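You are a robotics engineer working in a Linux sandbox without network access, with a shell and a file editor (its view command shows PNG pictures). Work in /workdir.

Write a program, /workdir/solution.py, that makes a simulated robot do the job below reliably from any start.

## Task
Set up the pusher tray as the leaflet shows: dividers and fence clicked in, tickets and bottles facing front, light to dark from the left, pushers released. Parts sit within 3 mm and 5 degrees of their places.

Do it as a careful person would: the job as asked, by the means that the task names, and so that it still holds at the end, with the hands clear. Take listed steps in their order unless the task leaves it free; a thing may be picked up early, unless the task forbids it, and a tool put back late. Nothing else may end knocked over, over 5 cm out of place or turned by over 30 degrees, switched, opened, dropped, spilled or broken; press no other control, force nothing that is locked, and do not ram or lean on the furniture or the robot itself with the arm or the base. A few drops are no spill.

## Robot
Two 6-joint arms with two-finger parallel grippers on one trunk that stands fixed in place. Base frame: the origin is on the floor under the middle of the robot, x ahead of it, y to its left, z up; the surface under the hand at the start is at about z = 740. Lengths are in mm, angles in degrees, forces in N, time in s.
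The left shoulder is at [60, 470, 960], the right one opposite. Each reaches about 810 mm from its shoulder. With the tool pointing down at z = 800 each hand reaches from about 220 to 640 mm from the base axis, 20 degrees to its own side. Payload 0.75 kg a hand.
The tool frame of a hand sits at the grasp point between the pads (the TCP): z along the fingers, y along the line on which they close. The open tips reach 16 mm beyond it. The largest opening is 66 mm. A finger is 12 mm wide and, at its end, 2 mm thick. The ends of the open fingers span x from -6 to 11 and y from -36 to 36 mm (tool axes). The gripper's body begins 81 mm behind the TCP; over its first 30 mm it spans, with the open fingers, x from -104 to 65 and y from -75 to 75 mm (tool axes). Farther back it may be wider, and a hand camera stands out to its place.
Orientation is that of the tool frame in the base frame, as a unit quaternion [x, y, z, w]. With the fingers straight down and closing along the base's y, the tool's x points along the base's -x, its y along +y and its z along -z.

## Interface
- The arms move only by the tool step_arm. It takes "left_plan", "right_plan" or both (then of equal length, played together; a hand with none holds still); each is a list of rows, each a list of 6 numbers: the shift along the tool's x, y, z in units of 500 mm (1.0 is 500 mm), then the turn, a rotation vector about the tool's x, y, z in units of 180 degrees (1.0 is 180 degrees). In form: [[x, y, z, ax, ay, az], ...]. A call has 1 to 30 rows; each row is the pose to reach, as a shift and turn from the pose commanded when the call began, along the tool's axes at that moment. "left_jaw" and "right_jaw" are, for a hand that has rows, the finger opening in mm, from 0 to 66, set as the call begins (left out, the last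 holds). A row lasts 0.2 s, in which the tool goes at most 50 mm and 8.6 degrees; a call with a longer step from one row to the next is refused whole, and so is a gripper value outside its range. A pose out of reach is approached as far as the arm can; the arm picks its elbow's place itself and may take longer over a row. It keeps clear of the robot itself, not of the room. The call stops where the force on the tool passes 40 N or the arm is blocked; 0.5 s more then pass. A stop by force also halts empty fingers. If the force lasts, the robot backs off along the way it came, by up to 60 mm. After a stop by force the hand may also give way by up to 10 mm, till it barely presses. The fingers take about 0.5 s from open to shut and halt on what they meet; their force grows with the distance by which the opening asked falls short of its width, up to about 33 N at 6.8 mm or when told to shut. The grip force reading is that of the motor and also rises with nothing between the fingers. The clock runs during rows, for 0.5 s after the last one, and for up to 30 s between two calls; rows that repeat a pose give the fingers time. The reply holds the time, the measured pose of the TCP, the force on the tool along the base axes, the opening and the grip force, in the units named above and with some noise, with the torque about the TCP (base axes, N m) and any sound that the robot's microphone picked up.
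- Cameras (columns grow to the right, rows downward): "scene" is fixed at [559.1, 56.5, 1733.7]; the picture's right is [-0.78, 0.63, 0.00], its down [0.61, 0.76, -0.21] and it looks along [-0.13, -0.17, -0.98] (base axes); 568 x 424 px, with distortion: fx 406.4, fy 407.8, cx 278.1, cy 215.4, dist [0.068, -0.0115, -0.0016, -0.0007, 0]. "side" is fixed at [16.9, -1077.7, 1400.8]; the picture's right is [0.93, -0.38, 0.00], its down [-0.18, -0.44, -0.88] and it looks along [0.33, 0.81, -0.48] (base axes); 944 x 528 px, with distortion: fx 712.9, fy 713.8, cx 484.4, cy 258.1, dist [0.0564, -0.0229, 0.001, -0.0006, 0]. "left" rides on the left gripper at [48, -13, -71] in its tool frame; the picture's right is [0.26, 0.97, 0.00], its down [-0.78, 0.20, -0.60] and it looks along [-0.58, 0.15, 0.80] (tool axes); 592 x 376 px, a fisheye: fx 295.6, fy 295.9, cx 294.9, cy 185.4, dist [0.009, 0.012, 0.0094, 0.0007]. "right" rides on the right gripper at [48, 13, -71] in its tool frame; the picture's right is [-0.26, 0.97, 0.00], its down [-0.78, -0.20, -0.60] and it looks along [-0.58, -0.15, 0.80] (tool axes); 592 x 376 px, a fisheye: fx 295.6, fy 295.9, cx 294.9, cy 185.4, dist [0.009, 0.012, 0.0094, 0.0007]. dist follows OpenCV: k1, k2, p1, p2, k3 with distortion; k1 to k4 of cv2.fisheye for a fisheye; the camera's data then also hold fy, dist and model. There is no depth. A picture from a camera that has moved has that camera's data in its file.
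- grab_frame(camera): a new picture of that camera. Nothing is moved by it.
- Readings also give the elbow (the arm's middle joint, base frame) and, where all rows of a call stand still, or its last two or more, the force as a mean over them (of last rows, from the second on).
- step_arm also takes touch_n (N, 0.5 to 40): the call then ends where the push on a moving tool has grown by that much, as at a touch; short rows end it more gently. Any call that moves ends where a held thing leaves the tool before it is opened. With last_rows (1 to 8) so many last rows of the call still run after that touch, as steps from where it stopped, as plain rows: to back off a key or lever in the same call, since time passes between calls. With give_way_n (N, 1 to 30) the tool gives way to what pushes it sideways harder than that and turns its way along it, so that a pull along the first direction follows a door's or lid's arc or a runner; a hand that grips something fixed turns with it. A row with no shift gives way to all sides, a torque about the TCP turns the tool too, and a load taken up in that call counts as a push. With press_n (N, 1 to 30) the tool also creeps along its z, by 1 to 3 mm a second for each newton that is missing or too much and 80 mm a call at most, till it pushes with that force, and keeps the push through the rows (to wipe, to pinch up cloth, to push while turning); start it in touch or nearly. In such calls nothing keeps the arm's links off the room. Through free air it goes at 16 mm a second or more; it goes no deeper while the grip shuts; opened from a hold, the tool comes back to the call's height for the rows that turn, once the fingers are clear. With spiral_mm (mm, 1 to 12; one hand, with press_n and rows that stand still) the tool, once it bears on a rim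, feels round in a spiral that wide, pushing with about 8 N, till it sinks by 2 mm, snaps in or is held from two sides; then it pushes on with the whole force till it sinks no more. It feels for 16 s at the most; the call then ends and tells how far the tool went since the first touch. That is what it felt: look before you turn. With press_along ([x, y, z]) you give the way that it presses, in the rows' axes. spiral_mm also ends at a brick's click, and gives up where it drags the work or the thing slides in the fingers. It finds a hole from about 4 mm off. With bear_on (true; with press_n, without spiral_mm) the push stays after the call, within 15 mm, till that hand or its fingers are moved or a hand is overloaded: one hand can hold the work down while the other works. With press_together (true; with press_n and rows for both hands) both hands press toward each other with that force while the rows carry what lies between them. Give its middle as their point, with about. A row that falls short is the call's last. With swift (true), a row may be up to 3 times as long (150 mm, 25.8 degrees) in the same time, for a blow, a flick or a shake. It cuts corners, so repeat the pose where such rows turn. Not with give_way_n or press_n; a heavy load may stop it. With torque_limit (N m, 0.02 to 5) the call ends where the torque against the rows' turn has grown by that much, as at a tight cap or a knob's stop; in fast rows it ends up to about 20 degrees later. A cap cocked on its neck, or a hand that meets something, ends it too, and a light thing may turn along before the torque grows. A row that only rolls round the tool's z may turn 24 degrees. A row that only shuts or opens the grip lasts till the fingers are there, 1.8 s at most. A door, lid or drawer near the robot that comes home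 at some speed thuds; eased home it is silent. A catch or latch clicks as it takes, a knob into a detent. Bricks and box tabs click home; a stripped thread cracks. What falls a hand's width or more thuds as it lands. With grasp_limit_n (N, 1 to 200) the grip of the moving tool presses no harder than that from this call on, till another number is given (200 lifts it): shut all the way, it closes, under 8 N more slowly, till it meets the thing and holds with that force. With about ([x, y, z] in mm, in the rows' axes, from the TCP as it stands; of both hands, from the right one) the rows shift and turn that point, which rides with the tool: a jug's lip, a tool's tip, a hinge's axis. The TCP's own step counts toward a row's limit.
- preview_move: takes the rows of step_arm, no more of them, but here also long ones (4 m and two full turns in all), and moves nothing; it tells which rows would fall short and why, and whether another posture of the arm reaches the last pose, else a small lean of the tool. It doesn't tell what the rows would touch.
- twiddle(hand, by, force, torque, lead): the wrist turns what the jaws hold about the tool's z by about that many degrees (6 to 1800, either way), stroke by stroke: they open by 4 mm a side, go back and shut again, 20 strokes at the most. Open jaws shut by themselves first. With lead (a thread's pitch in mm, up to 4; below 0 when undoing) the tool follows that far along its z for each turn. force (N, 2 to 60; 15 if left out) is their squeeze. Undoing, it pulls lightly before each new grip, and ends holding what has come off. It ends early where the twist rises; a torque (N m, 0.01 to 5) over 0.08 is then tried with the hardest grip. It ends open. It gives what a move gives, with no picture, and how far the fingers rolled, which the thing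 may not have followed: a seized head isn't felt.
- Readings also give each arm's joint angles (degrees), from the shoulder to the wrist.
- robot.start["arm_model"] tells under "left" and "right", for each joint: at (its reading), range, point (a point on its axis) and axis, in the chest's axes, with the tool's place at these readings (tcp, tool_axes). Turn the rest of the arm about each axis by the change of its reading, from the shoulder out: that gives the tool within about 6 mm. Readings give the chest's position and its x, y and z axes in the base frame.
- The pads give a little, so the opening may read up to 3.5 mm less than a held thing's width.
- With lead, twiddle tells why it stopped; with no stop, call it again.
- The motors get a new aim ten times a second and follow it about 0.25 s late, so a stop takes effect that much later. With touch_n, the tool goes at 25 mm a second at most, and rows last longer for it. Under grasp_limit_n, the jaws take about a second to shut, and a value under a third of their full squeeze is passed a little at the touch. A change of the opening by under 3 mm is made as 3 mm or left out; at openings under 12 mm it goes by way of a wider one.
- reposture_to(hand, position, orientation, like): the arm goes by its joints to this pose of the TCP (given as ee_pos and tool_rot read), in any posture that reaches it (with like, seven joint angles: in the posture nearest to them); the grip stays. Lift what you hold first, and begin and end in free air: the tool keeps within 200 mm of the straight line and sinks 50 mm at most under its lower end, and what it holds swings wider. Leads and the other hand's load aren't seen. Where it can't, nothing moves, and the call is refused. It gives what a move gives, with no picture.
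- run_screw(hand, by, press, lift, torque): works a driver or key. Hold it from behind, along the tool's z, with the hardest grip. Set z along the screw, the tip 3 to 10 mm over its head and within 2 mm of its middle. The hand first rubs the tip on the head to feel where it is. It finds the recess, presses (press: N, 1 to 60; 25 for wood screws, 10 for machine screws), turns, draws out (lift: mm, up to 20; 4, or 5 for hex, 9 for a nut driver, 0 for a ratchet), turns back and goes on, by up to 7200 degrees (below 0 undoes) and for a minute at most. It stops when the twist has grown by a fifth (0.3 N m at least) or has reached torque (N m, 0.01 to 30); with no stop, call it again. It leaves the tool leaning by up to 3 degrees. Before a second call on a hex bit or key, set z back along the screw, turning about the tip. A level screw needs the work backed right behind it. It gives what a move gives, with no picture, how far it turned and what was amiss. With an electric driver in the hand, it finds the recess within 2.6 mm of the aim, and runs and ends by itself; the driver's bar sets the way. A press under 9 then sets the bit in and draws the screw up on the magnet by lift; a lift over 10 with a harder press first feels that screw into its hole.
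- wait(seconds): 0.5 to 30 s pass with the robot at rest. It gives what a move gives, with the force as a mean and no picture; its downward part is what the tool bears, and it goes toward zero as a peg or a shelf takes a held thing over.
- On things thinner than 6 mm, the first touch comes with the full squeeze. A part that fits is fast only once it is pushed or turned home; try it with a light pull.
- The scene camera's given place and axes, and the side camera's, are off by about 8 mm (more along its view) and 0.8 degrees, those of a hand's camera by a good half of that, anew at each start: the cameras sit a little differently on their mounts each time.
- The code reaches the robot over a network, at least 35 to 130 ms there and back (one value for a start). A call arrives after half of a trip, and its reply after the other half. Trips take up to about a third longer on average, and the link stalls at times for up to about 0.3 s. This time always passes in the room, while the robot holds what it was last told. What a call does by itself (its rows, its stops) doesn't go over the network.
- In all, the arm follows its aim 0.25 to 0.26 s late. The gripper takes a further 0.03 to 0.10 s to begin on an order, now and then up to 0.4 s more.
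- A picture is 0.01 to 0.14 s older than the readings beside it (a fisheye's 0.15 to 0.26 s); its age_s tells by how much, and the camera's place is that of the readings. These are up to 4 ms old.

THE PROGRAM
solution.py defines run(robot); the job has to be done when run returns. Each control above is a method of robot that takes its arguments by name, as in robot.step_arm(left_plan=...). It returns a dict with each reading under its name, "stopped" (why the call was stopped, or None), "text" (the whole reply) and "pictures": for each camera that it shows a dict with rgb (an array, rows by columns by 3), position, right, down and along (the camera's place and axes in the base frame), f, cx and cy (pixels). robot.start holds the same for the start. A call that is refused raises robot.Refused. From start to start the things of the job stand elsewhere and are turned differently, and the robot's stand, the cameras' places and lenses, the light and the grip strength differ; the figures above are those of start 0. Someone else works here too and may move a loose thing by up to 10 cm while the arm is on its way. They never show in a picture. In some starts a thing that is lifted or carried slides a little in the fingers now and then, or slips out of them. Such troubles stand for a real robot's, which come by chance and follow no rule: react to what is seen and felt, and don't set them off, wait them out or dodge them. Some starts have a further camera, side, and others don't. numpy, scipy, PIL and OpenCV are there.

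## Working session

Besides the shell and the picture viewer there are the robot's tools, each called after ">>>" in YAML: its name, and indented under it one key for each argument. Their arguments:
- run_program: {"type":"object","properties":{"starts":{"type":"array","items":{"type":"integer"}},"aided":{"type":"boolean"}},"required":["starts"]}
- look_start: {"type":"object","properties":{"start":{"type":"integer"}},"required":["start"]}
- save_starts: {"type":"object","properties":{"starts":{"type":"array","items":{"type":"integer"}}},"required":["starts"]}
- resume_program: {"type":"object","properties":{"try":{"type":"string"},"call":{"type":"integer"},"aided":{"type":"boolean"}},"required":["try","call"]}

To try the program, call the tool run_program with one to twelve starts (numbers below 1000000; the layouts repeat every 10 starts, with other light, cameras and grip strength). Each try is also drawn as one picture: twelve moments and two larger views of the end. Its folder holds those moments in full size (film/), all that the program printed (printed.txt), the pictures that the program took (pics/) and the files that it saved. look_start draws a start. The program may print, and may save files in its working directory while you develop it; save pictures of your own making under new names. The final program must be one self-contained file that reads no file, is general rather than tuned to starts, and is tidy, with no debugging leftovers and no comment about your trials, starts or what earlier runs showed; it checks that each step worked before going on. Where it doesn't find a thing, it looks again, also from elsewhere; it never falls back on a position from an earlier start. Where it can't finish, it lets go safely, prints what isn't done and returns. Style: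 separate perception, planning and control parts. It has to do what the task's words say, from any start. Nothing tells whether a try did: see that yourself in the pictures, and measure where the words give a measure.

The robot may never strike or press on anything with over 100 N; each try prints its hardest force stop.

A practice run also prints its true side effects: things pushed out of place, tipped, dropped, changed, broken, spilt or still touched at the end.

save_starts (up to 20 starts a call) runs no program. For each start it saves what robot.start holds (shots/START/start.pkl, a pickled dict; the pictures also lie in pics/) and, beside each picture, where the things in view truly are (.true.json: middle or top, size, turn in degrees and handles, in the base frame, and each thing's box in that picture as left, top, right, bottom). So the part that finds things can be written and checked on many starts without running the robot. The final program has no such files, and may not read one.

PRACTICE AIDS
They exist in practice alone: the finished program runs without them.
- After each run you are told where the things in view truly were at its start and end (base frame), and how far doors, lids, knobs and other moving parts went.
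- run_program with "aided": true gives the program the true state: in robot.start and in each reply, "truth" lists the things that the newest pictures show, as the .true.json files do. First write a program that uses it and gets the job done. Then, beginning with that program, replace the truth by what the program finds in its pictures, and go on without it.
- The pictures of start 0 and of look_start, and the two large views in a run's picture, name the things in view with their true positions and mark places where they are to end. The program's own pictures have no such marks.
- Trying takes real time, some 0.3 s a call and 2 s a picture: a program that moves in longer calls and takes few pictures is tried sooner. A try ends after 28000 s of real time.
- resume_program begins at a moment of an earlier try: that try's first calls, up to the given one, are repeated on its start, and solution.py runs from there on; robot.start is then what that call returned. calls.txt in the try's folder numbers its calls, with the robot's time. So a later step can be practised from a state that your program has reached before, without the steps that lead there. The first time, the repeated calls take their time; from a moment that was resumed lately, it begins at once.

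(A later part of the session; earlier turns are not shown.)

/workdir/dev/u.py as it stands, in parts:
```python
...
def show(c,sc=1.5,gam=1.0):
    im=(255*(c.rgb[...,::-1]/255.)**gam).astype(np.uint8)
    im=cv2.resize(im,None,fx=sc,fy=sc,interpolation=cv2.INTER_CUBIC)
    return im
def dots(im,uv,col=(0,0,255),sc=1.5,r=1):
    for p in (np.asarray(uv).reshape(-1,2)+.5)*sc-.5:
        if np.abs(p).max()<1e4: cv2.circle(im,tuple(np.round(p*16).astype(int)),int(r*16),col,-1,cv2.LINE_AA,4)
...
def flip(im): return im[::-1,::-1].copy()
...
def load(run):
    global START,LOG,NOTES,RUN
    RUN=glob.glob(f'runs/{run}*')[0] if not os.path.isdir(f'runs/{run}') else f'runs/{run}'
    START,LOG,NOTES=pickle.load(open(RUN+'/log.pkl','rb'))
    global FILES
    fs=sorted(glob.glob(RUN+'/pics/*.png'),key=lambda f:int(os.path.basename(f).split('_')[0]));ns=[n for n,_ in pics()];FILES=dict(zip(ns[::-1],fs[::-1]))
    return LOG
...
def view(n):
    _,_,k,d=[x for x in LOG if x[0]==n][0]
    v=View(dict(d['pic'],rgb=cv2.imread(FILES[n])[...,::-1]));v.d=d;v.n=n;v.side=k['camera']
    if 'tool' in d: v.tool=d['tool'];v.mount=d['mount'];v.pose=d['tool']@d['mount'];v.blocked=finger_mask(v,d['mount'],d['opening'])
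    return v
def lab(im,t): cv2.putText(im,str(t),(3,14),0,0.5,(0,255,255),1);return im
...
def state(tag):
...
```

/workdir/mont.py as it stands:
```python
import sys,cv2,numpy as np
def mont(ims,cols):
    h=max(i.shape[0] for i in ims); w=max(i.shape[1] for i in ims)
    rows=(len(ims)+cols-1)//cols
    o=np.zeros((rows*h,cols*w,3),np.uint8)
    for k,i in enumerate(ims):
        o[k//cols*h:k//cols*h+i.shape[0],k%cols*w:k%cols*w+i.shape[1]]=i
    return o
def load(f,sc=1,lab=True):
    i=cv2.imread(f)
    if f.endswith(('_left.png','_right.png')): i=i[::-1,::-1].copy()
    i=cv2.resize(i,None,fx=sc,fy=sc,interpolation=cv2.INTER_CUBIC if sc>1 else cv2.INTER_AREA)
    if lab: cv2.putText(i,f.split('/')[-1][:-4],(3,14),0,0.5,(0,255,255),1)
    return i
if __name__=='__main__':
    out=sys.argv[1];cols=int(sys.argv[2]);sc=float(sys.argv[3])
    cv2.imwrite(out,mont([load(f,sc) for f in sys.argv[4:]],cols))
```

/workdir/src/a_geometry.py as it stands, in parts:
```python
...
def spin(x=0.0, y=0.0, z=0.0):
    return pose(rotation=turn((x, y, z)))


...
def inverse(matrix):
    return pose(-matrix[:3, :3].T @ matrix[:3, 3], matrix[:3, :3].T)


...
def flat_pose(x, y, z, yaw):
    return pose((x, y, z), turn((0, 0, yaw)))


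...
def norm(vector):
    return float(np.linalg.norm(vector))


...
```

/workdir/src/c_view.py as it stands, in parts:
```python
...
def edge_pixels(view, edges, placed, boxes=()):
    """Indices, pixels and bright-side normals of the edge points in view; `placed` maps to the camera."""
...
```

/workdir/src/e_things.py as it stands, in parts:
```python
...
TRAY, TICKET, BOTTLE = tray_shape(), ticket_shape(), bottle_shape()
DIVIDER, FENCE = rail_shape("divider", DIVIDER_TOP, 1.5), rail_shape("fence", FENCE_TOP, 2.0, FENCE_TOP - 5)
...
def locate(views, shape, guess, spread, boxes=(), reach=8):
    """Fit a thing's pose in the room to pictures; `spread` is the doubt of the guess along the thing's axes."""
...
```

>>> run_program:
  starts: [20,21,22,23,24,25,26,27,28,29]
  aided: true

```text
start 20: the program ran to its end; ended at 186 s after 110 calls; force stops 0; side effects: none; picture: runs/009_start20/film.png
truly, at the start (base frame, mm): pusher tray middle [392.0, -78.0, 749.0], turned -89.0 degrees; ivory price ticket middle [304.0, 185.0, 766.0], turned -102.0 degrees; flat ivory foundation bottle middle [321.0, -239.0, 787.0], turned -73.0 degrees; flat ivory foundation bottle middle [421.0, -391.0, 787.0], turned -77.0 degrees; flat ivory foundation bottle middle [468.0, -303.0, 787.0], turned -112.0 degrees; tan price ticket middle [290.0, 117.0, 766.0], turned -102.0 degrees; flat tan foundation bottle middle [315.0, -303.0, 787.0], turned -100.0 degrees; flat tan foundation bottle middle [377.0, -241.0, 787.0], turned -86.0 degrees; flat tan foundation bottle middle [591.0, -313.0, 787.0], turned -78.0 degrees; cocoa price ticket middle [319.0, 254.0, 766.0], turned -102.0 degrees; flat cocoa foundation bottle middle [332.0, -377.0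, 787.0], turned -74.0 degrees; flat cocoa foundation bottle middle [380.0, -310.0, 787.0], turned -77.0 degrees; flat cocoa foundation bottle middle [554.0, -189.0, 787.0], turned -91.0 degrees; lane divider middle [514.0, 277.0, 759.0], turned -67.0 degrees; lane divider middle [507.0, 207.0, 759.0], turned -84.0 degrees; lane divider middle [492.0, 149.0, 759.0], turned -95.0 degrees
truly, at the end (base frame, mm): pusher tray middle [392.0, -78.0, 749.0], turned -89.0 degrees; ivory price ticket middle [304.0, 185.0, 766.0], turned -102.0 degrees; flat ivory foundation bottle middle [321.0, -239.0, 787.0], turned -73.0 degrees; flat ivory foundation bottle middle [421.0, -391.0, 787.0], turned -77.0 degrees; flat ivory foundation bottle middle [468.0, -303.0, 787.0], turned -112.0 degrees; tan price ticket middle [290.0, 117.0, 766.0], turned -102.0 degrees; flat tan foundation bottle middle [315.0, -303.0, 787.0], turned -100.0 degrees; flat tan foundation bottle middle [377.0, -241.0, 787.0], turned -86.0 degrees; flat tan foundation bottle middle [591.0, -313.0, 787.0], turned -78.0 degrees; cocoa price ticket middle [319.0, 254.0, 766.0], turned -102.0 degrees; flat cocoa foundation bottle middle [332.0, -377.0, 787.0], turned -74.0 degrees; flat cocoa foundation bottle middle [380.0, -310.0, 787.0], turned -77.0 degrees; flat cocoa foundation bottle middle [554.0, -189.0, 787.0], turned -91.0 degrees; lane divider middle [514.0, 277.0, 759.0], turned -67.0 degrees; lane divider middle [507.0, 207.0, 759.0], turned -84.0 degrees; lane divider middle [492.0, 149.0, 759.0], turned -95.0 degrees
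scene 0.36 0.91 [-8.47  0.62  0.    0.    0.   -0.89]
left [0.89, 0.93, 0.96, 0.95, 0.95, 0.88, 0.95, 0.93, 0.91]
right [0.93, 0.79, 0.89, 0.9, 1.0, 0.87, 0.92, 0.93, 0.95]
res [0.47 0.5  0.47 0.09 0.11 0.1 ] tray vs truth [7.88 7.38 0.   0.   0.   1.2 ]
check cal 52

start 21: the program ran to its end; ended at 191 s after 110 calls; force stops 0; side effects: none; picture: runs/009_start21/film.png
truly, at the start (base frame, mm): pusher tray middle [400.0, -94.0, 749.0], turned -91.0 degrees; ivory price ticket middle [275.0, 124.0, 766.0], turned -89.0 degrees; flat ivory foundation bottle middle [328.0, -238.0, 787.0], turned -90.0 degrees; flat ivory foundation bottle middle [414.0, -375.0, 787.0], turned -122.0 degrees; flat ivory foundation bottle middle [469.0, -305.0, 787.0], turned -82.0 degrees; tan price ticket middle [276.0, 54.0, 766.0], turned -89.0 degrees; flat tan foundation bottle middle [270.0, -233.0, 787.0], turned -82.0 degrees; flat tan foundation bottle middle [401.0, -229.0, 787.0], turned -79.0 degrees; flat tan foundation bottle middle [514.0, -396.0, 787.0], turned -90.0 degrees; cocoa price ticket middle [274.0, 194.0, 766.0], turned -89.0 degrees; flat cocoa foundation bottle middle [326.0, -333.0, 787.0], turned -106.0 degrees; flat cocoa foundation bottle middle [385.0, -299.0, 787.0], turned -80.0 degrees; flat cocoa foundation bottle middle [518.0, -233.0, 787.0], turned -83.0 degrees; lane divider middle [542.0, 259.0, 759.0], turned -88.0 degrees; lane divider middle [597.0, 192.0, 759.0], turned -96.0 degrees; lane divider middle [547.0, 145.0, 759.0], turned -92.0 degrees
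truly, at the end (base frame, mm): pusher tray middle [400.0, -94.0, 749.0], turned -91.0 degrees; ivory price ticket middle [275.0, 124.0, 766.0], turned -89.0 degrees; flat ivory foundation bottle middle [328.0, -238.0, 787.0], turned -90.0 degrees; flat ivory foundation bottle middle [414.0, -375.0, 787.0], turned -122.0 degrees; flat ivory foundation bottle middle [469.0, -305.0, 787.0], turned -82.0 degrees; tan price ticket middle [276.0, 54.0, 766.0], turned -89.0 degrees; flat tan foundation bottle middle [270.0, -233.0, 787.0], turned -82.0 degrees; flat tan foundation bottle middle [401.0, -229.0, 787.0], turned -79.0 degrees; flat tan foundation bottle middle [514.0, -396.0, 787.0], turned -90.0 degrees; cocoa price ticket middle [274.0, 194.0, 766.0], turned -89.0 degrees; flat cocoa foundation bottle middle [326.0, -333.0, 787.0], turned -106.0 degrees; flat cocoa foundation bottle middle [385.0, -299.0, 787.0], turned -80.0 degrees; flat cocoa foundation bottle middle [518.0, -233.0, 787.0], turned -83.0 degrees; lane divider middle [542.0, 259.0, 759.0], turned -88.0 degrees; lane divider middle [597.0, 192.0, 759.0], turned -96.0 degrees; lane divider middle [547.0, 145.0, 759.0], turned -92.0 degrees
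scene 0.35 0.9 [ 30.34 -22.78   0.     0.     0.    -0.58]
left [0.93, 0.94, 0.97, 0.94, 0.93, 0.87, 0.98, 0.91, 0.84]
right [0.91, 0.86, 0.88, 0.88, 1.0, 0.84, 0.92, 0.91, 0.94]
res [0.31 0.33 0.18 0.1  0.09 0.1 ] tray vs truth [-1.   -1.78  0.    0.    0.   -0.62]
check cal 52

start 22: the program ran to its end; ended at 185 s after 109 calls; force stops 0; side effects: none; picture: runs/009_start22/film.png
truly, at the start (base frame, mm): pusher tray middle [441.0, -39.0, 749.0], turned -89.0 degrees; ivory price ticket middle [284.0, 122.0, 766.0], turned -88.0 degrees; flat ivory foundation bottle middle [343.0, -189.0, 787.0], turned -115.0 degrees; flat ivory foundation bottle middle [438.0, -403.0, 787.0], turned -74.0 degrees; flat ivory foundation bottle middle [597.0, -312.0, 787.0], turned -103.0 degrees; tan price ticket middle [287.0, 52.0, 766.0], turned -88.0 degrees; flat tan foundation bottle middle [306.0, -275.0, 787.0], turned -59.0 degrees; flat tan foundation bottle middle [402.0, -215.0, 787.0], turned -75.0 degrees; flat tan foundation bottle middle [476.0, -296.0, 787.0], turned -86.0 degrees; cocoa price ticket middle [281.0, 192.0, 766.0], turned -88.0 degrees; flat cocoa foundation bottle middle [281.0, -351.0, 787.0], turned -104.0 degrees; flat cocoa foundation bottle middle [400.0, -312.0, 787.0], turned -92.0 degrees; flat cocoa foundation bottle middle [529.0, -194.0, 787.0], turned -99.0 degrees; lane divider middle [516.0, 264.0, 759.0], turned -77.0 degrees; lane divider middle [560.0, 188.0, 759.0], turned -93.0 degrees; lane divider middle [496.0, 140.0, 759.0], turned -86.0 degrees
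truly, at the end (base frame, mm): pusher tray middle [441.0, -39.0, 749.0], turned -89.0 degrees; ivory price ticket middle [284.0, 122.0, 766.0], turned -88.0 degrees; flat ivory foundation bottle middle [343.0, -189.0, 787.0], turned -115.0 degrees; flat ivory foundation bottle middle [438.0, -403.0, 787.0], turned -74.0 degrees; flat ivory foundation bottle middle [597.0, -312.0, 787.0], turned -103.0 degrees; tan price ticket middle [287.0, 52.0, 766.0], turned -88.0 degrees; flat tan foundation bottle middle [306.0, -275.0, 787.0], turned -59.0 degrees; flat tan foundation bottle middle [402.0, -215.0, 787.0], turned -75.0 degrees; flat tan foundation bottle middle [476.0, -296.0, 787.0], turned -86.0 degrees; cocoa price ticket middle [281.0, 192.0, 766.0], turned -88.0 degrees; flat cocoa foundation bottle middle [281.0, -351.0, 787.0], turned -104.0 degrees; flat cocoa foundation bottle middle [400.0, -312.0, 787.0], turned -92.0 degrees; flat cocoa foundation bottle middle [529.0, -194.0, 787.0], turned -99.0 degrees; lane divider middle [516.0, 264.0, 759.0], turned -77.0 degrees; lane divider middle [560.0, 188.0, 759.0], turned -93.0 degrees; lane divider middle [496.0, 140.0, 759.0], turned -86.0 degrees
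scene 0.34 0.9 [-20.31   0.48   0.     0.     0.    -0.57]
left [0.85, 0.75, 0.84, 0.98, 0.99, 0.96, 0.96, 0.95, 0.97]
right [0.92, 0.84, 0.87, 0.88, 0.91, 0.95, 0.84, 0.86, 1.0]
res [0.44 0.39 0.32 0.09 0.1  0.08] tray vs truth [-5.63  5.22  0.    0.    0.    0.3 ]
check cal 51

start 23: the program ran to its end; ended at 187 s after 109 calls; force stops 0; side effects: none; picture: runs/009_start23/film.png
truly, at the start (base frame, mm): pusher tray middle [394.0, -65.0, 749.0], turned -100.0 degrees; ivory price ticket middle [291.0, 188.0, 766.0], turned -102.0 degrees; flat ivory foundation bottle middle [347.0, -225.0, 787.0], turned -86.0 degrees; flat ivory foundation bottle middle [443.0, -378.0, 787.0], turned -77.0 degrees; flat ivory foundation bottle middle [473.0, -309.0, 787.0], turned -88.0 degrees; tan price ticket middle [276.0, 120.0, 766.0], turned -102.0 degrees; flat tan foundation bottle middle [325.0, -305.0, 787.0], turned -84.0 degrees; flat tan foundation bottle middle [432.0, -238.0, 787.0], turned -86.0 degrees; flat tan foundation bottle middle [585.0, -370.0, 787.0], turned -76.0 degrees; cocoa price ticket middle [305.0, 257.0, 766.0], turned -102.0 degrees; flat cocoa foundation bottle middle [281.0, -333.0, 787.0], turned -90.0 degrees; flat cocoa foundation bottle middle [373.0, -350.0, 787.0], turned -96.0 degrees; flat cocoa foundation bottle middle [516.0, -225.0, 787.0], turned -78.0 degrees; lane divider middle [427.0, 309.0, 759.0], turned -89.0 degrees; lane divider middle [504.0, 236.0, 759.0], turned -99.0 degrees; lane divider middle [494.0, 154.0, 759.0], turned -89.0 degrees
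truly, at the end (base frame, mm): pusher tray middle [394.0, -65.0, 749.0], turned -100.0 degrees; ivory price ticket middle [291.0, 188.0, 766.0], turned -102.0 degrees; flat ivory foundation bottle middle [347.0, -225.0, 787.0], turned -86.0 degrees; flat ivory foundation bottle middle [443.0, -378.0, 787.0], turned -77.0 degrees; flat ivory foundation bottle middle [473.0, -309.0, 787.0], turned -88.0 degrees; tan price ticket middle [276.0, 120.0, 766.0], turned -102.0 degrees; flat tan foundation bottle middle [325.0, -305.0, 787.0], turned -84.0 degrees; flat tan foundation bottle middle [432.0, -238.0, 787.0], turned -86.0 degrees; flat tan foundation bottle middle [585.0, -370.0, 787.0], turned -76.0 degrees; cocoa price ticket middle [305.0, 257.0, 766.0], turned -102.0 degrees; flat cocoa foundation bottle middle [281.0, -333.0, 787.0], turned -90.0 degrees; flat cocoa foundation bottle middle [373.0, -350.0, 787.0], turned -96.0 degrees; flat cocoa foundation bottle middle [516.0, -225.0, 787.0], turned -78.0 degrees; lane divider middle [427.0, 309.0, 759.0], turned -89.0 degrees; lane divider middle [504.0, 236.0, 759.0], turned -99.0 degrees; lane divider middle [494.0, 154.0, 759.0], turned -89.0 degrees
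scene 0.39 0.99 [19.46 13.4   0.    0.    0.   -0.23]
left [0.91, 0.9, 0.97, 0.95, 0.89, 0.95, 0.94, 0.94, 0.96]
right [0.91, 0.88, 0.89, 0.92, 0.97, 0.97, 0.85, 0.9, 1.0]
res [0.36 0.26 0.39 0.09 0.09 0.08] tray vs truth [5.47 3.86 0.   0.   0.   0.11]
check cal 51

start 24: the program ran to its end; ended at 191 s after 109 calls; force stops 0; side effects: none; picture: runs/009_start24/film.png
truly, at the start (base frame, mm): pusher tray middle [384.0, -68.0, 749.0], turned -79.0 degrees; ivory price ticket middle [301.0, 195.0, 766.0], turned -107.0 degrees; flat ivory foundation bottle middle [347.0, -238.0, 787.0], turned -78.0 degrees; flat ivory foundation bottle middle [422.0, -378.0, 787.0], turned -70.0 degrees; flat ivory foundation bottle middle [503.0, -308.0, 787.0], turned -68.0 degrees; tan price ticket middle [280.0, 129.0, 766.0], turned -107.0 degrees; flat tan foundation bottle middle [321.0, -319.0, 787.0], turned -89.0 degrees; flat tan foundation bottle middle [446.0, -242.0, 787.0], turned -71.0 degrees; flat tan foundation bottle middle [541.0, -413.0, 787.0], turned -75.0 degrees; cocoa price ticket middle [321.0, 262.0, 766.0], turned -107.0 degrees; flat cocoa foundation bottle middle [289.0, -403.0, 787.0], turned -110.0 degrees; flat cocoa foundation bottle middle [383.0, -307.0, 787.0], turned -81.0 degrees; flat cocoa foundation bottle middle [508.0, -244.0, 787.0], turned -93.0 degrees; lane divider middle [552.0, 285.0, 759.0], turned -101.0 degrees; lane divider middle [569.0, 211.0, 759.0], turned -73.0 degrees; lane divider middle [522.0, 138.0, 759.0], turned -87.0 degrees
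truly, at the end (base frame, mm): pusher tray middle [384.0, -68.0, 749.0], turned -79.0 degrees; ivory price ticket middle [301.0, 195.0, 766.0], turned -107.0 degrees; flat ivory foundation bottle middle [347.0, -238.0, 787.0], turned -78.0 degrees; flat ivory foundation bottle middle [422.0, -378.0, 787.0], turned -70.0 degrees; flat ivory foundation bottle middle [503.0, -308.0, 787.0], turned -68.0 degrees; tan price ticket middle [280.0, 129.0, 766.0], turned -107.0 degrees; flat tan foundation bottle middle [321.0, -319.0, 787.0], turned -89.0 degrees; flat tan foundation bottle middle [446.0, -242.0, 787.0], turned -71.0 degrees; flat tan foundation bottle middle [541.0, -413.0, 787.0], turned -75.0 degrees; cocoa price ticket middle [321.0, 262.0, 766.0], turned -107.0 degrees; flat cocoa foundation bottle middle [289.0, -403.0, 787.0], turned -110.0 degrees; flat cocoa foundation bottle middle [383.0, -307.0, 787.0], turned -81.0 degrees; flat cocoa foundation bottle middle [508.0, -244.0, 787.0], turned -93.0 degrees; lane divider middle [552.0, 285.0, 759.0], turned -101.0 degrees; lane divider middle [569.0, 211.0, 759.0], turned -73.0 degrees; lane divider middle [522.0, 138.0, 759.0], turned -87.0 degrees
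scene 0.37 1.0 [-5.48 13.11  0.    0.    0.   -0.69]
left [0.9, 0.82, 0.89, 0.96, 0.99, 0.93, 0.97, 0.97, 0.95]
right [0.93, 0.83, 0.83, 0.82, 0.97, 0.89, 0.91, 0.97, 1.0]
res [0.69 0.4  0.47 0.13 0.17 0.13] tray vs truth [2.69 4.84 0.   0.   0.   0.44]
check cal 51

start 25: the program ran to its end; ended at 186 s after 108 calls; force stops 0; side effects: none; picture: runs/009_start25/film.png
truly, at the start (base frame, mm): pusher tray middle [406.0, -64.0, 749.0], turned -82.0 degrees; ivory price ticket middle [316.0, 162.0, 766.0], turned -97.0 degrees; flat ivory foundation bottle middle [333.0, -216.0, 787.0], turned -59.0 degrees; flat ivory foundation bottle middle [435.0, -412.0, 787.0], turned -80.0 degrees; flat ivory foundation bottle middle [473.0, -318.0, 787.0], turned -81.0 degrees; tan price ticket middle [308.0, 93.0, 766.0], turned -97.0 degrees; flat tan foundation bottle middle [347.0, -315.0, 787.0], turned -121.0 degrees; flat tan foundation bottle middle [430.0, -216.0, 787.0], turned -91.0 degrees; flat tan foundation bottle middle [494.0, -390.0, 787.0], turned -73.0 degrees; cocoa price ticket middle [324.0, 232.0, 766.0], turned -97.0 degrees; flat cocoa foundation bottle middle [276.0, -282.0, 787.0], turned -82.0 degrees; flat cocoa foundation bottle middle [408.0, -342.0, 787.0], turned -80.0 degrees; flat cocoa foundation bottle middle [484.0, -213.0, 787.0], turned -92.0 degrees; lane divider middle [561.0, 279.0, 759.0], turned -67.0 degrees; lane divider middle [542.0, 199.0, 759.0], turned -91.0 degrees; lane divider middle [540.0, 149.0, 759.0], turned -89.0 degrees
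truly, at the end (base frame, mm): pusher tray middle [406.0, -64.0, 749.0], turned -82.0 degrees; ivory price ticket middle [316.0, 162.0, 766.0], turned -97.0 degrees; flat ivory foundation bottle middle [333.0, -216.0, 787.0], turned -59.0 degrees; flat ivory foundation bottle middle [435.0, -412.0, 787.0], turned -80.0 degrees; flat ivory foundation bottle middle [473.0, -318.0, 787.0], turned -81.0 degrees; tan price ticket middle [308.0, 93.0, 766.0], turned -97.0 degrees; flat tan foundation bottle middle [347.0, -315.0, 787.0], turned -121.0 degrees; flat tan foundation bottle middle [430.0, -216.0, 787.0], turned -91.0 degrees; flat tan foundation bottle middle [494.0, -390.0, 787.0], turned -73.0 degrees; cocoa price ticket middle [324.0, 232.0, 766.0], turned -97.0 degrees; flat cocoa foundation bottle middle [276.0, -282.0, 787.0], turned -82.0 degrees; flat cocoa foundation bottle middle [408.0, -342.0, 787.0], turned -80.0 degrees; flat cocoa foundation bottle middle [484.0, -213.0, 787.0], turned -92.0 degrees; lane divider middle [561.0, 279.0, 759.0], turned -67.0 degrees; lane divider middle [542.0, 199.0, 759.0], turned -91.0 degrees; lane divider middle [540.0, 149.0, 759.0], turned -89.0 degrees
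scene 0.37 1.0 [ 8.52 -0.28  0.    0.    0.    0.34]
left [0.88, 0.86, 0.98, 0.94, 0.8, 0.94, 0.96, 0.93, 0.98]
right [0.93, 0.8, 0.82, 0.87, 0.91, 0.93, 0.84, 0.85, 1.0]
res [0.65 0.44 0.23 0.14 0.1  0.12] tray vs truth [3.05 4.55 0.   0.   0.   0.19]
check cal 51

start 26: the program ran to its end; ended at 187 s after 109 calls; force stops 0; side effects: none; picture: runs/009_start26/film.png
truly, at the start (base frame, mm): pusher tray middle [372.0, -61.0, 749.0], turned -99.0 degrees; ivory price ticket middle [258.0, 217.0, 766.0], turned -89.0 degrees; flat ivory foundation bottle middle [343.0, -220.0, 787.0], turned -63.0 degrees; flat ivory foundation bottle middle [423.0, -405.0, 787.0], turned -73.0 degrees; flat ivory foundation bottle middle [574.0, -331.0, 787.0], turned -111.0 degrees; tan price ticket middle [259.0, 147.0, 766.0], turned -89.0 degrees; flat tan foundation bottle middle [277.0, -334.0, 787.0], turned -115.0 degrees; flat tan foundation bottle middle [438.0, -231.0, 787.0], turned -87.0 degrees; flat tan foundation bottle middle [513.0, -381.0, 787.0], turned -121.0 degrees; cocoa price ticket middle [257.0, 287.0, 766.0], turned -89.0 degrees; flat cocoa foundation bottle middle [298.0, -415.0, 787.0], turned -99.0 degrees; flat cocoa foundation bottle middle [357.0, -298.0, 787.0], turned -73.0 degrees; flat cocoa foundation bottle middle [526.0, -232.0, 787.0], turned -129.0 degrees; lane divider middle [594.0, 273.0, 759.0], turned -67.0 degrees; lane divider middle [545.0, 205.0, 759.0], turned -90.0 degrees; lane divider middle [468.0, 149.0, 759.0], turned -87.0 degrees
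truly, at the end (base frame, mm): pusher tray middle [372.0, -61.0, 749.0], turned -99.0 degrees; ivory price ticket middle [258.0, 217.0, 766.0], turned -89.0 degrees; flat ivory foundation bottle middle [343.0, -220.0, 787.0], turned -63.0 degrees; flat ivory foundation bottle middle [423.0, -405.0, 787.0], turned -73.0 degrees; flat ivory foundation bottle middle [574.0, -331.0, 787.0], turned -111.0 degrees; tan price ticket middle [259.0, 147.0, 766.0], turned -89.0 degrees; flat tan foundation bottle middle [277.0, -334.0, 787.0], turned -115.0 degrees; flat tan foundation bottle middle [438.0, -231.0, 787.0], turned -87.0 degrees; flat tan foundation bottle middle [513.0, -381.0, 787.0], turned -121.0 degrees; cocoa price ticket middle [257.0, 287.0, 766.0], turned -89.0 degrees; flat cocoa foundation bottle middle [298.0, -415.0, 787.0], turned -99.0 degrees; flat cocoa foundation bottle middle [357.0, -298.0, 787.0], turned -73.0 degrees; flat cocoa foundation bottle middle [526.0, -232.0, 787.0], turned -129.0 degrees; lane divider middle [594.0, 273.0, 759.0], turned -67.0 degrees; lane divider middle [545.0, 205.0, 759.0], turned -90.0 degrees; lane divider middle [468.0, 149.0, 759.0], turned -87.0 degrees
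scene 0.41 0.91 [ 11.21 -14.13   0.     0.     0.    -0.28]
left [0.94, 0.89, 0.98, 0.96, 0.96, 0.95, 0.95, 0.95, 0.91]
right [0.9, 0.88, 0.85, 0.92, 1.0, 1.0, 0.97, 0.97, 0.89]
res [0.27 0.27 0.21 0.08 0.08 0.06] tray vs truth [-1.88  0.04  0.    0.    0.   -0.2 ]
check cal 52

start 27: the program ran to its end; ended at 180 s after 107 calls; force stops 0; side effects: none; picture: runs/009_start27/film.png
truly, at the start (base frame, mm): pusher tray middle [469.0, -83.0, 749.0], turned -98.0 degrees; ivory price ticket middle [340.0, 211.0, 766.0], turned -80.0 degrees; flat ivory foundation bottle middle [301.0, -232.0, 787.0], turned -56.0 degrees; flat ivory foundation bottle middle [470.0, -401.0, 787.0], turned -74.0 degrees; flat ivory foundation bottle middle [564.0, -319.0, 787.0], turned -68.0 degrees; tan price ticket middle [352.0, 142.0, 766.0], turned -80.0 degrees; flat tan foundation bottle middle [367.0, -247.0, 787.0], turned -73.0 degrees; flat tan foundation bottle middle [445.0, -233.0, 787.0], turned -61.0 degrees; flat tan foundation bottle middle [558.0, -398.0, 787.0], turned -93.0 degrees; cocoa price ticket middle [328.0, 280.0, 766.0], turned -80.0 degrees; flat cocoa foundation bottle middle [360.0, -375.0, 787.0], turned -70.0 degrees; flat cocoa foundation bottle middle [491.0, -310.0, 787.0], turned -91.0 degrees; flat cocoa foundation bottle middle [501.0, -235.0, 787.0], turned -87.0 degrees; lane divider middle [564.0, 285.0, 759.0], turned -69.0 degrees; lane divider middle [573.0, 223.0, 759.0], turned -95.0 degrees; lane divider middle [504.0, 61.0, 759.0], turned -80.0 degrees
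truly, at the end (base frame, mm): pusher tray middle [469.0, -83.0, 749.0], turned -98.0 degrees; ivory price ticket middle [340.0, 211.0, 766.0], turned -80.0 degrees; flat ivory foundation bottle middle [301.0, -232.0, 787.0], turned -56.0 degrees; flat ivory foundation bottle middle [470.0, -401.0, 787.0], turned -74.0 degrees; flat ivory foundation bottle middle [564.0, -319.0, 787.0], turned -68.0 degrees; tan price ticket middle [352.0, 142.0, 766.0], turned -80.0 degrees; flat tan foundation bottle middle [367.0, -247.0, 787.0], turned -73.0 degrees; flat tan foundation bottle middle [445.0, -233.0, 787.0], turned -61.0 degrees; flat tan foundation bottle middle [558.0, -398.0, 787.0], turned -93.0 degrees; cocoa price ticket middle [328.0, 280.0, 766.0], turned -80.0 degrees; flat cocoa foundation bottle middle [360.0, -375.0, 787.0], turned -70.0 degrees; flat cocoa foundation bottle middle [491.0, -310.0, 787.0], turned -91.0 degrees; flat cocoa foundation bottle middle [501.0, -235.0, 787.0], turned -87.0 degrees; lane divider middle [564.0, 285.0, 759.0], turned -69.0 degrees; lane divider middle [573.0, 223.0, 759.0], turned -95.0 degrees; lane divider middle [504.0, 61.0, 759.0], turned -80.0 degrees
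scene 0.43 0.91 [-6.11 23.67  0.    0.    0.    0.57]
left [0.8, 0.85, 0.89, 0.88, 0.95, 0.92, 0.91, 0.9, 0.92]
right [0.91, 0.85, 0.85, 0.92, 0.95, 0.98, 0.84, 0.87, 1.0]
res [0.44 0.58 0.39 0.09 0.11 0.14] tray vs truth [-8.45 -4.23  0.    0.    0.   -1.13]
check cal 52

start 28: the program ran to its end; ended at 199 s after 111 calls; force stops 0; side effects: none; picture: runs/009_start28/film.png
truly, at the start (base frame, mm): pusher tray middle [447.0, -39.0, 749.0], turned -95.0 degrees; ivory price ticket middle [298.0, 194.0, 766.0], turned -83.0 degrees; flat ivory foundation bottle middle [345.0, -237.0, 787.0], turned -97.0 degrees; flat ivory foundation bottle middle [420.0, -399.0, 787.0], turned -93.0 degrees; flat ivory foundation bottle middle [549.0, -327.0, 787.0], turned -87.0 degrees; tan price ticket middle [307.0, 124.0, 766.0], turned -83.0 degrees; flat tan foundation bottle middle [282.0, -222.0, 787.0], turned -90.0 degrees; flat tan foundation bottle middle [405.0, -206.0, 787.0], turned -73.0 degrees; flat tan foundation bottle middle [472.0, -320.0, 787.0], turned -71.0 degrees; cocoa price ticket middle [290.0, 263.0, 766.0], turned -83.0 degrees; flat cocoa foundation bottle middle [302.0, -410.0, 787.0], turned -83.0 degrees; flat cocoa foundation bottle middle [341.0, -318.0, 787.0], turned -68.0 degrees; flat cocoa foundation bottle middle [464.0, -195.0, 787.0], turned -66.0 degrees; lane divider middle [480.0, 287.0, 759.0], turned -86.0 degrees; lane divider middle [537.0, 236.0, 759.0], turned -80.0 degrees; lane divider middle [476.0, 145.0, 759.0], turned -95.0 degrees
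truly, at the end (base frame, mm): pusher tray middle [447.0, -39.0, 749.0], turned -95.0 degrees; ivory price ticket middle [298.0, 194.0, 766.0], turned -83.0 degrees; flat ivory foundation bottle middle [345.0, -237.0, 787.0], turned -97.0 degrees; flat ivory foundation bottle middle [420.0, -399.0, 787.0], turned -93.0 degrees; flat ivory foundation bottle middle [549.0, -327.0, 787.0], turned -87.0 degrees; tan price ticket middle [307.0, 124.0, 766.0], turned -83.0 degrees; flat tan foundation bottle middle [282.0, -222.0, 787.0], turned -90.0 degrees; flat tan foundation bottle middle [405.0, -206.0, 787.0], turned -73.0 degrees; flat tan foundation bottle middle [472.0, -320.0, 787.0], turned -71.0 degrees; cocoa price ticket middle [290.0, 263.0, 766.0], turned -83.0 degrees; flat cocoa foundation bottle middle [302.0, -410.0, 787.0], turned -83.0 degrees; flat cocoa foundation bottle middle [341.0, -318.0, 787.0], turned -68.0 degrees; flat cocoa foundation bottle middle [464.0, -195.0, 787.0], turned -66.0 degrees; lane divider middle [480.0, 287.0, 759.0], turned -86.0 degrees; lane divider middle [537.0, 236.0, 759.0], turned -80.0 degrees; lane divider middle [476.0, 145.0, 759.0], turned -95.0 degrees
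scene 0.41 0.89 [ 4.27  3.86  0.    0.    0.   -0.75]
left [0.85, 0.84, 0.96, 0.93, 0.85, 0.96, 0.95, 0.91, 0.94]
right [0.92, 0.89, 0.96, 0.86, 0.83, 0.82, 0.85, 0.99, 0.96]
res [0.42 0.36 0.31 0.11 0.09 0.08] tray vs truth [ 4.61 -3.29  0.    0.    0.   -0.55]
check cal 53

start 29: the program ran to its end; ended at 206 s after 112 calls; force stops 0; side effects: none; picture: runs/009_start29/film.png
truly, at the start (base frame, mm): pusher tray middle [397.0, -43.0, 749.0], turned -89.0 degrees; ivory price ticket middle [301.0, 175.0, 766.0], turned -104.0 degrees; flat ivory foundation bottle middle [293.0, -212.0, 787.0], turned -87.0 degrees; flat ivory foundation bottle middle [408.0, -379.0, 787.0], turned -107.0 degrees; flat ivory foundation bottle middle [500.0, -312.0, 787.0], turned -115.0 degrees; tan price ticket middle [283.0, 107.0, 766.0], turned -104.0 degrees; flat tan foundation bottle middle [332.0, -314.0, 787.0], turned -102.0 degrees; flat tan foundation bottle middle [357.0, -209.0, 787.0], turned -87.0 degrees; flat tan foundation bottle middle [569.0, -364.0, 787.0], turned -73.0 degrees; cocoa price ticket middle [318.0, 243.0, 766.0], turned -104.0 degrees; flat cocoa foundation bottle middle [299.0, -408.0, 787.0], turned -115.0 degrees; flat cocoa foundation bottle middle [418.0, -186.0, 787.0], turned -104.0 degrees; flat cocoa foundation bottle middle [414.0, -266.0, 787.0], turned -105.0 degrees; lane divider middle [495.0, 308.0, 759.0], turned -97.0 degrees; lane divider middle [571.0, 232.0, 759.0], turned -63.0 degrees; lane divider middle [505.0, 155.0, 759.0], turned -90.0 degrees
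truly, at the end (base frame, mm): pusher tray middle [397.0, -43.0, 749.0], turned -89.0 degrees; ivory price ticket middle [301.0, 175.0, 766.0], turned -104.0 degrees; flat ivory foundation bottle middle [293.0, -212.0, 787.0], turned -87.0 degrees; flat ivory foundation bottle middle [408.0, -379.0, 787.0], turned -107.0 degrees; flat ivory foundation bottle middle [500.0, -312.0, 787.0], turned -115.0 degrees; tan price ticket middle [283.0, 107.0, 766.0], turned -104.0 degrees; flat tan foundation bottle middle [332.0, -314.0, 787.0], turned -102.0 degrees; flat tan foundation bottle middle [357.0, -209.0, 787.0], turned -87.0 degrees; flat tan foundation bottle middle [569.0, -364.0, 787.0], turned -73.0 degrees; cocoa price ticket middle [318.0, 243.0, 766.0], turned -104.0 degrees; flat cocoa foundation bottle middle [299.0, -408.0, 787.0], turned -115.0 degrees; flat cocoa foundation bottle middle [418.0, -186.0, 787.0], turned -104.0 degrees; flat cocoa foundation bottle middle [414.0, -266.0, 787.0], turned -105.0 degrees; lane divider middle [495.0, 308.0, 759.0], turned -97.0 degrees; lane divider middle [571.0, 232.0, 759.0], turned -63.0 degrees; lane divider middle [505.0, 155.0, 759.0], turned -90.0 degrees
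scene 0.42 1.0 [ 7.54 12.03  0.    0.    0.   -1.11]
left [0.93, 0.99, 0.89, 0.88, 0.94, 0.94, 0.95, 1.0, 0.88]
right [0.95, 0.93, 0.95, 0.88, 0.88, 0.88, 0.88, 1.0, 0.97]
res [0.42 0.27 0.28 0.1  0.09 0.05] tray vs truth [ 3.02  0.83  0.    0.    0.   -0.35]
check cal 54
```

```bash
cd /workdir && cat >> dev/u.py <<'E'
def tagged(tag,side=None): return [v for v in (view(n) for n,t,_ in NOTES if t==tag) if side in(None,v.side)]
def truths(W): return [(t['name'],W@flat_pose(t['centre'][0],t['centre'][1],t['foot_top_z'][0],t['yaw']+90)) for t in START['truth']]
E
python3 - <<'E'
exec(open('/workdir/dev/u.py').read())
a=[];b=[]
for s in range(20,30):
    load(f'009_start{s}');a.append(lab(flip(show(tagged('survey','left')[0],1))[:, 70:520].copy(),s));b.append(lab(flip(show(tagged('survey','right')[0],1.5))[100:500, 200:700].copy(),s))
cv2.imwrite('v/a.png',mont(a,4));cv2.imwrite('v/b.png',mont(b,4))
E
```

```text
(no output)
```

View /workdir/v/a.png

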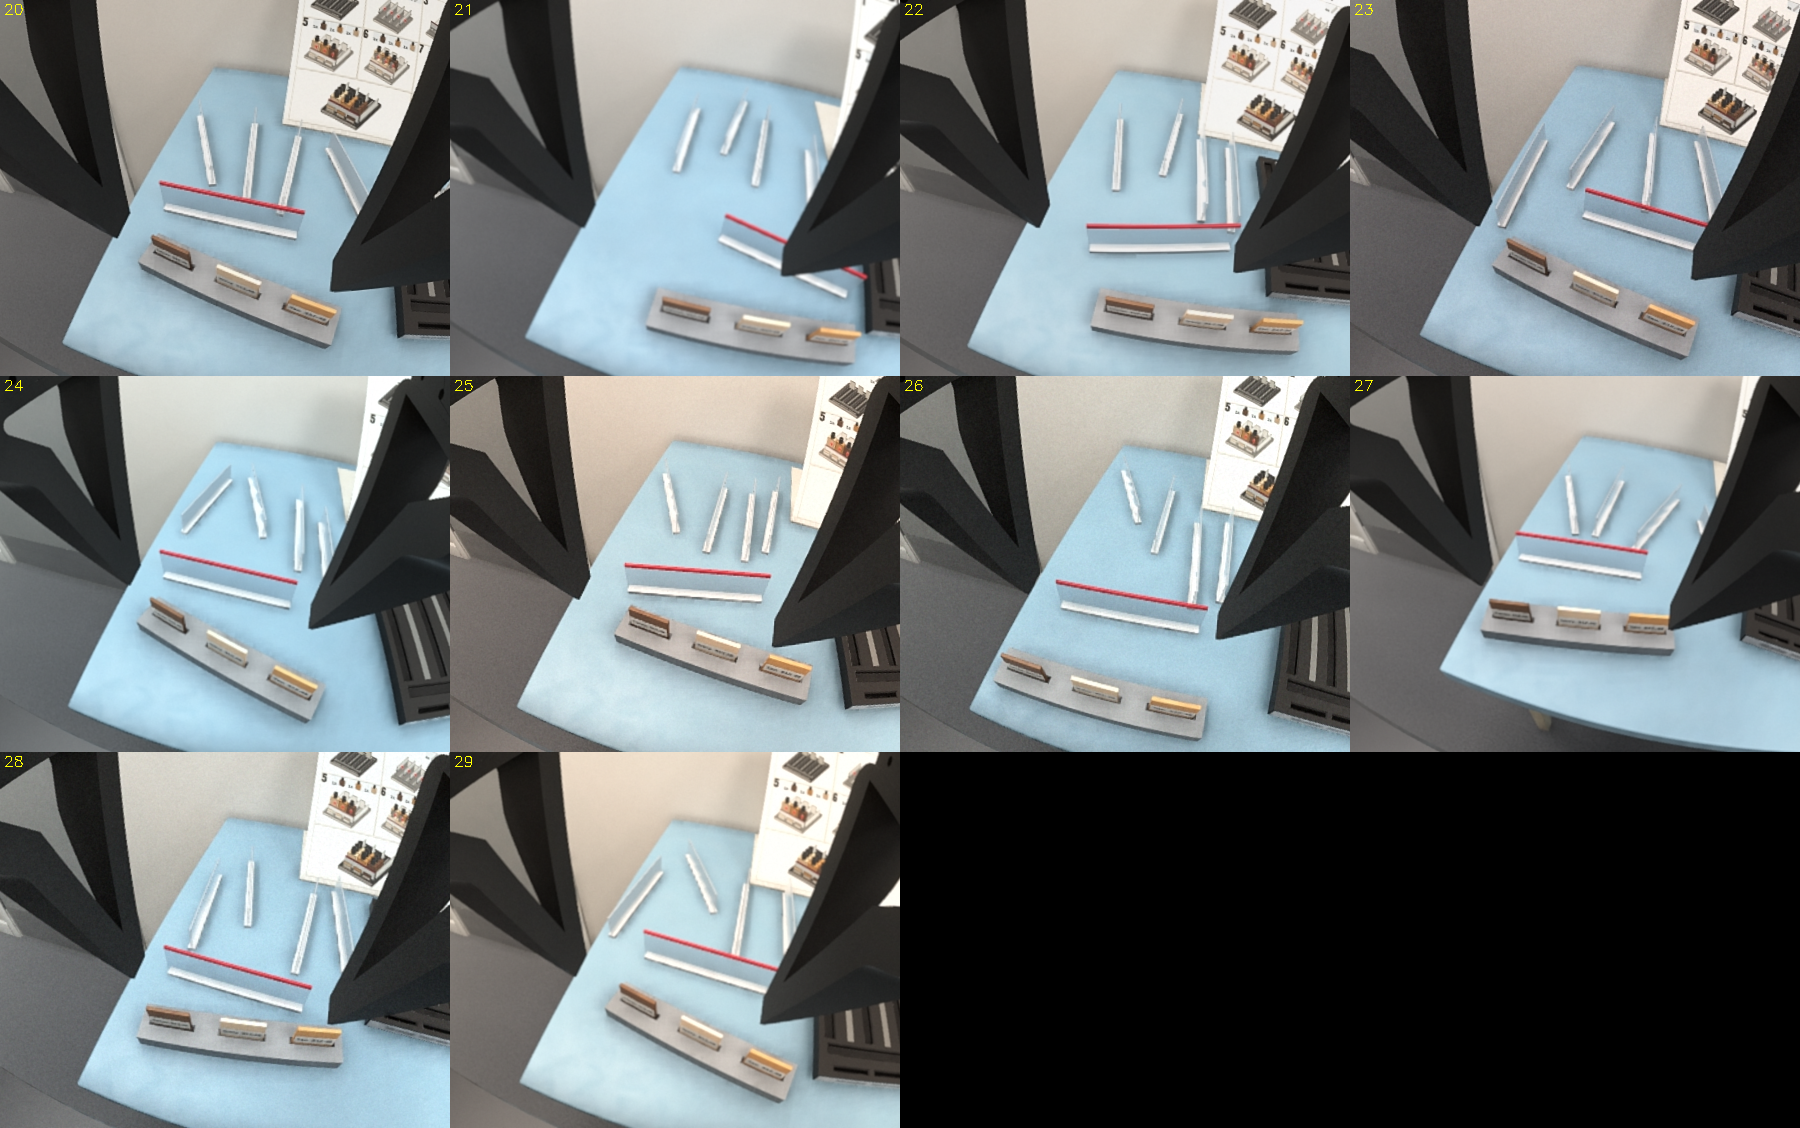

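View /workdir/v/b.png

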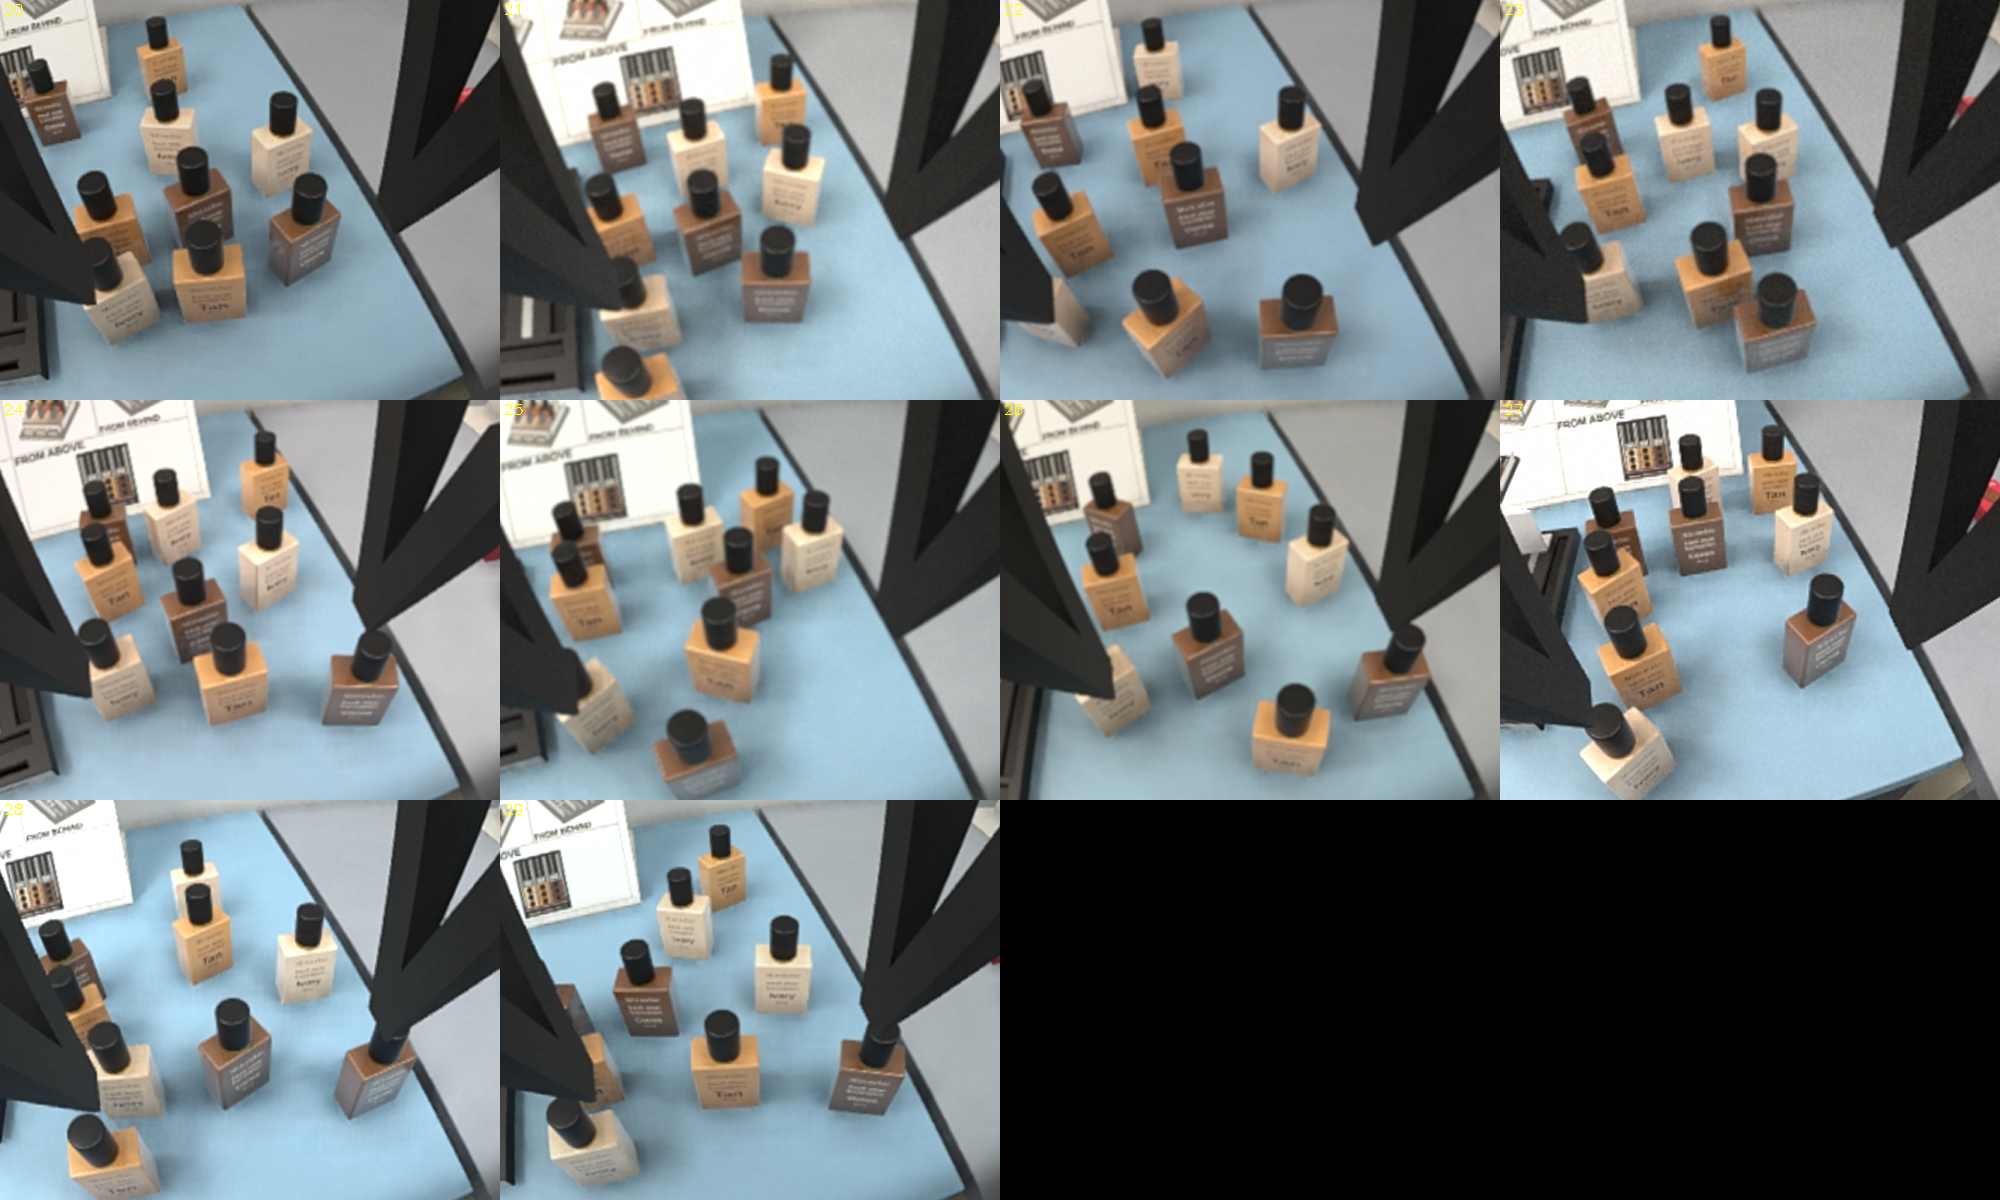

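```bash
cd /workdir && cat >> dev/u.py <<'E'
def overlay(v,shape,T,sc=3,boxes=(),w=200,h=200):
    im=show(v,sc);ps=[]
    for e,c in zip(shape.layers,((0,0,255),(0,255,0),(255,0,255))):
        p=edge_pixels(v,e,inverse(v.pose)@T,[(inverse(T)@f,a,b) for f,a,b in boxes])[1];dots(im,p,c,sc,1);ps.append(p)
    p=np.concatenate(ps);c=(p.min(0)+p.max(0))/2 if len(p) else v.size/2
    x=int(np.clip(c[0]-w/2,0,v.size[0]-w)*sc);y=int(np.clip(c[1]-h/2,0,v.size[1]-h)*sc)
    im=im[y:y+int(h*sc),x:x+int(w*sc)];return flip(im) if v.fisheye else im
def close_views(tag,key,starts=range(20,30),run='009'):
    out=[]
    for s in starts:
        load(f'{run}_start{s}');H,(tray,W)=state('cal');TT=[T for n,T in truths(W) if key in n]
        for v in tagged(tag):
            T=min(TT,key=lambda T:norm((inverse(T)@v.tool)[:2,3]-((-10,0) if 'side' in tag else (-40,0))));v.s=s;v.all=truths(W);out.append((v,T))
    return out
E
python3 - <<'E'
exec(open('/workdir/dev/u.py').read())
ims=[]
for tag,key,sh,rot in(('divider','divider',DIVIDER,0),('ticket','ticket',TICKET,-90),('ticket side','ticket',TICKET,-90),('bottle','bottle',BOTTLE,0)):
    R=[]
    for i,(v,T) in enumerate(close_views(tag,key)):
        T=T@spin(z=rot);f=locate([v],sh,T,(4,4,3,.7,.7,3),reach=12);R.append(np.r_[f.share,f.x])
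        if i in(0,4,12): ims.append(overlay(v,sh,f.pose,2.2 if sh is DIVIDER else 4,w=200 if sh is DIVIDER else 110,h=200 if sh is DIVIDER else 110))
    R=np.array(R);print(tag,len(R),R.mean(0),R.std(0),np.sort(R[:,0])[:8])
cv2.imwrite('v/a.png',mont(ims,3))
E
```

```text
divider 29 [ 0.82 -0.33  0.4  -1.88 -0.29  0.07 -0.05] [0.04 1.06 1.21 0.69 0.27 0.05 0.35] [0.72 0.76 0.77 0.77 0.78 0.79 0.79 0.8 ]
ticket 30 [ 0.81  0.3  -0.09 -1.41 -0.   -0.04  0.07] [0.09 0.62 1.02 0.83 0.03 0.04 0.35] [0.59 0.59 0.61 0.71 0.73 0.73 0.76 0.76]
ticket side 30 [ 0.73  0.98 -0.79 -0.85  0.    0.07  0.42] [0.06 0.65 1.1  0.78 0.07 0.04 0.63] [0.6  0.66 0.68 0.68 0.68 0.68 0.7  0.7 ]
bottle 90 [ 0.64  3.45 -0.5  -3.47  0.08  0.1   0.49] [0.06 1.15 0.71 0.65 0.18 0.19 0.52] [0.49 0.49 0.5  0.51 0.52 0.53 0.53 0.53]
```

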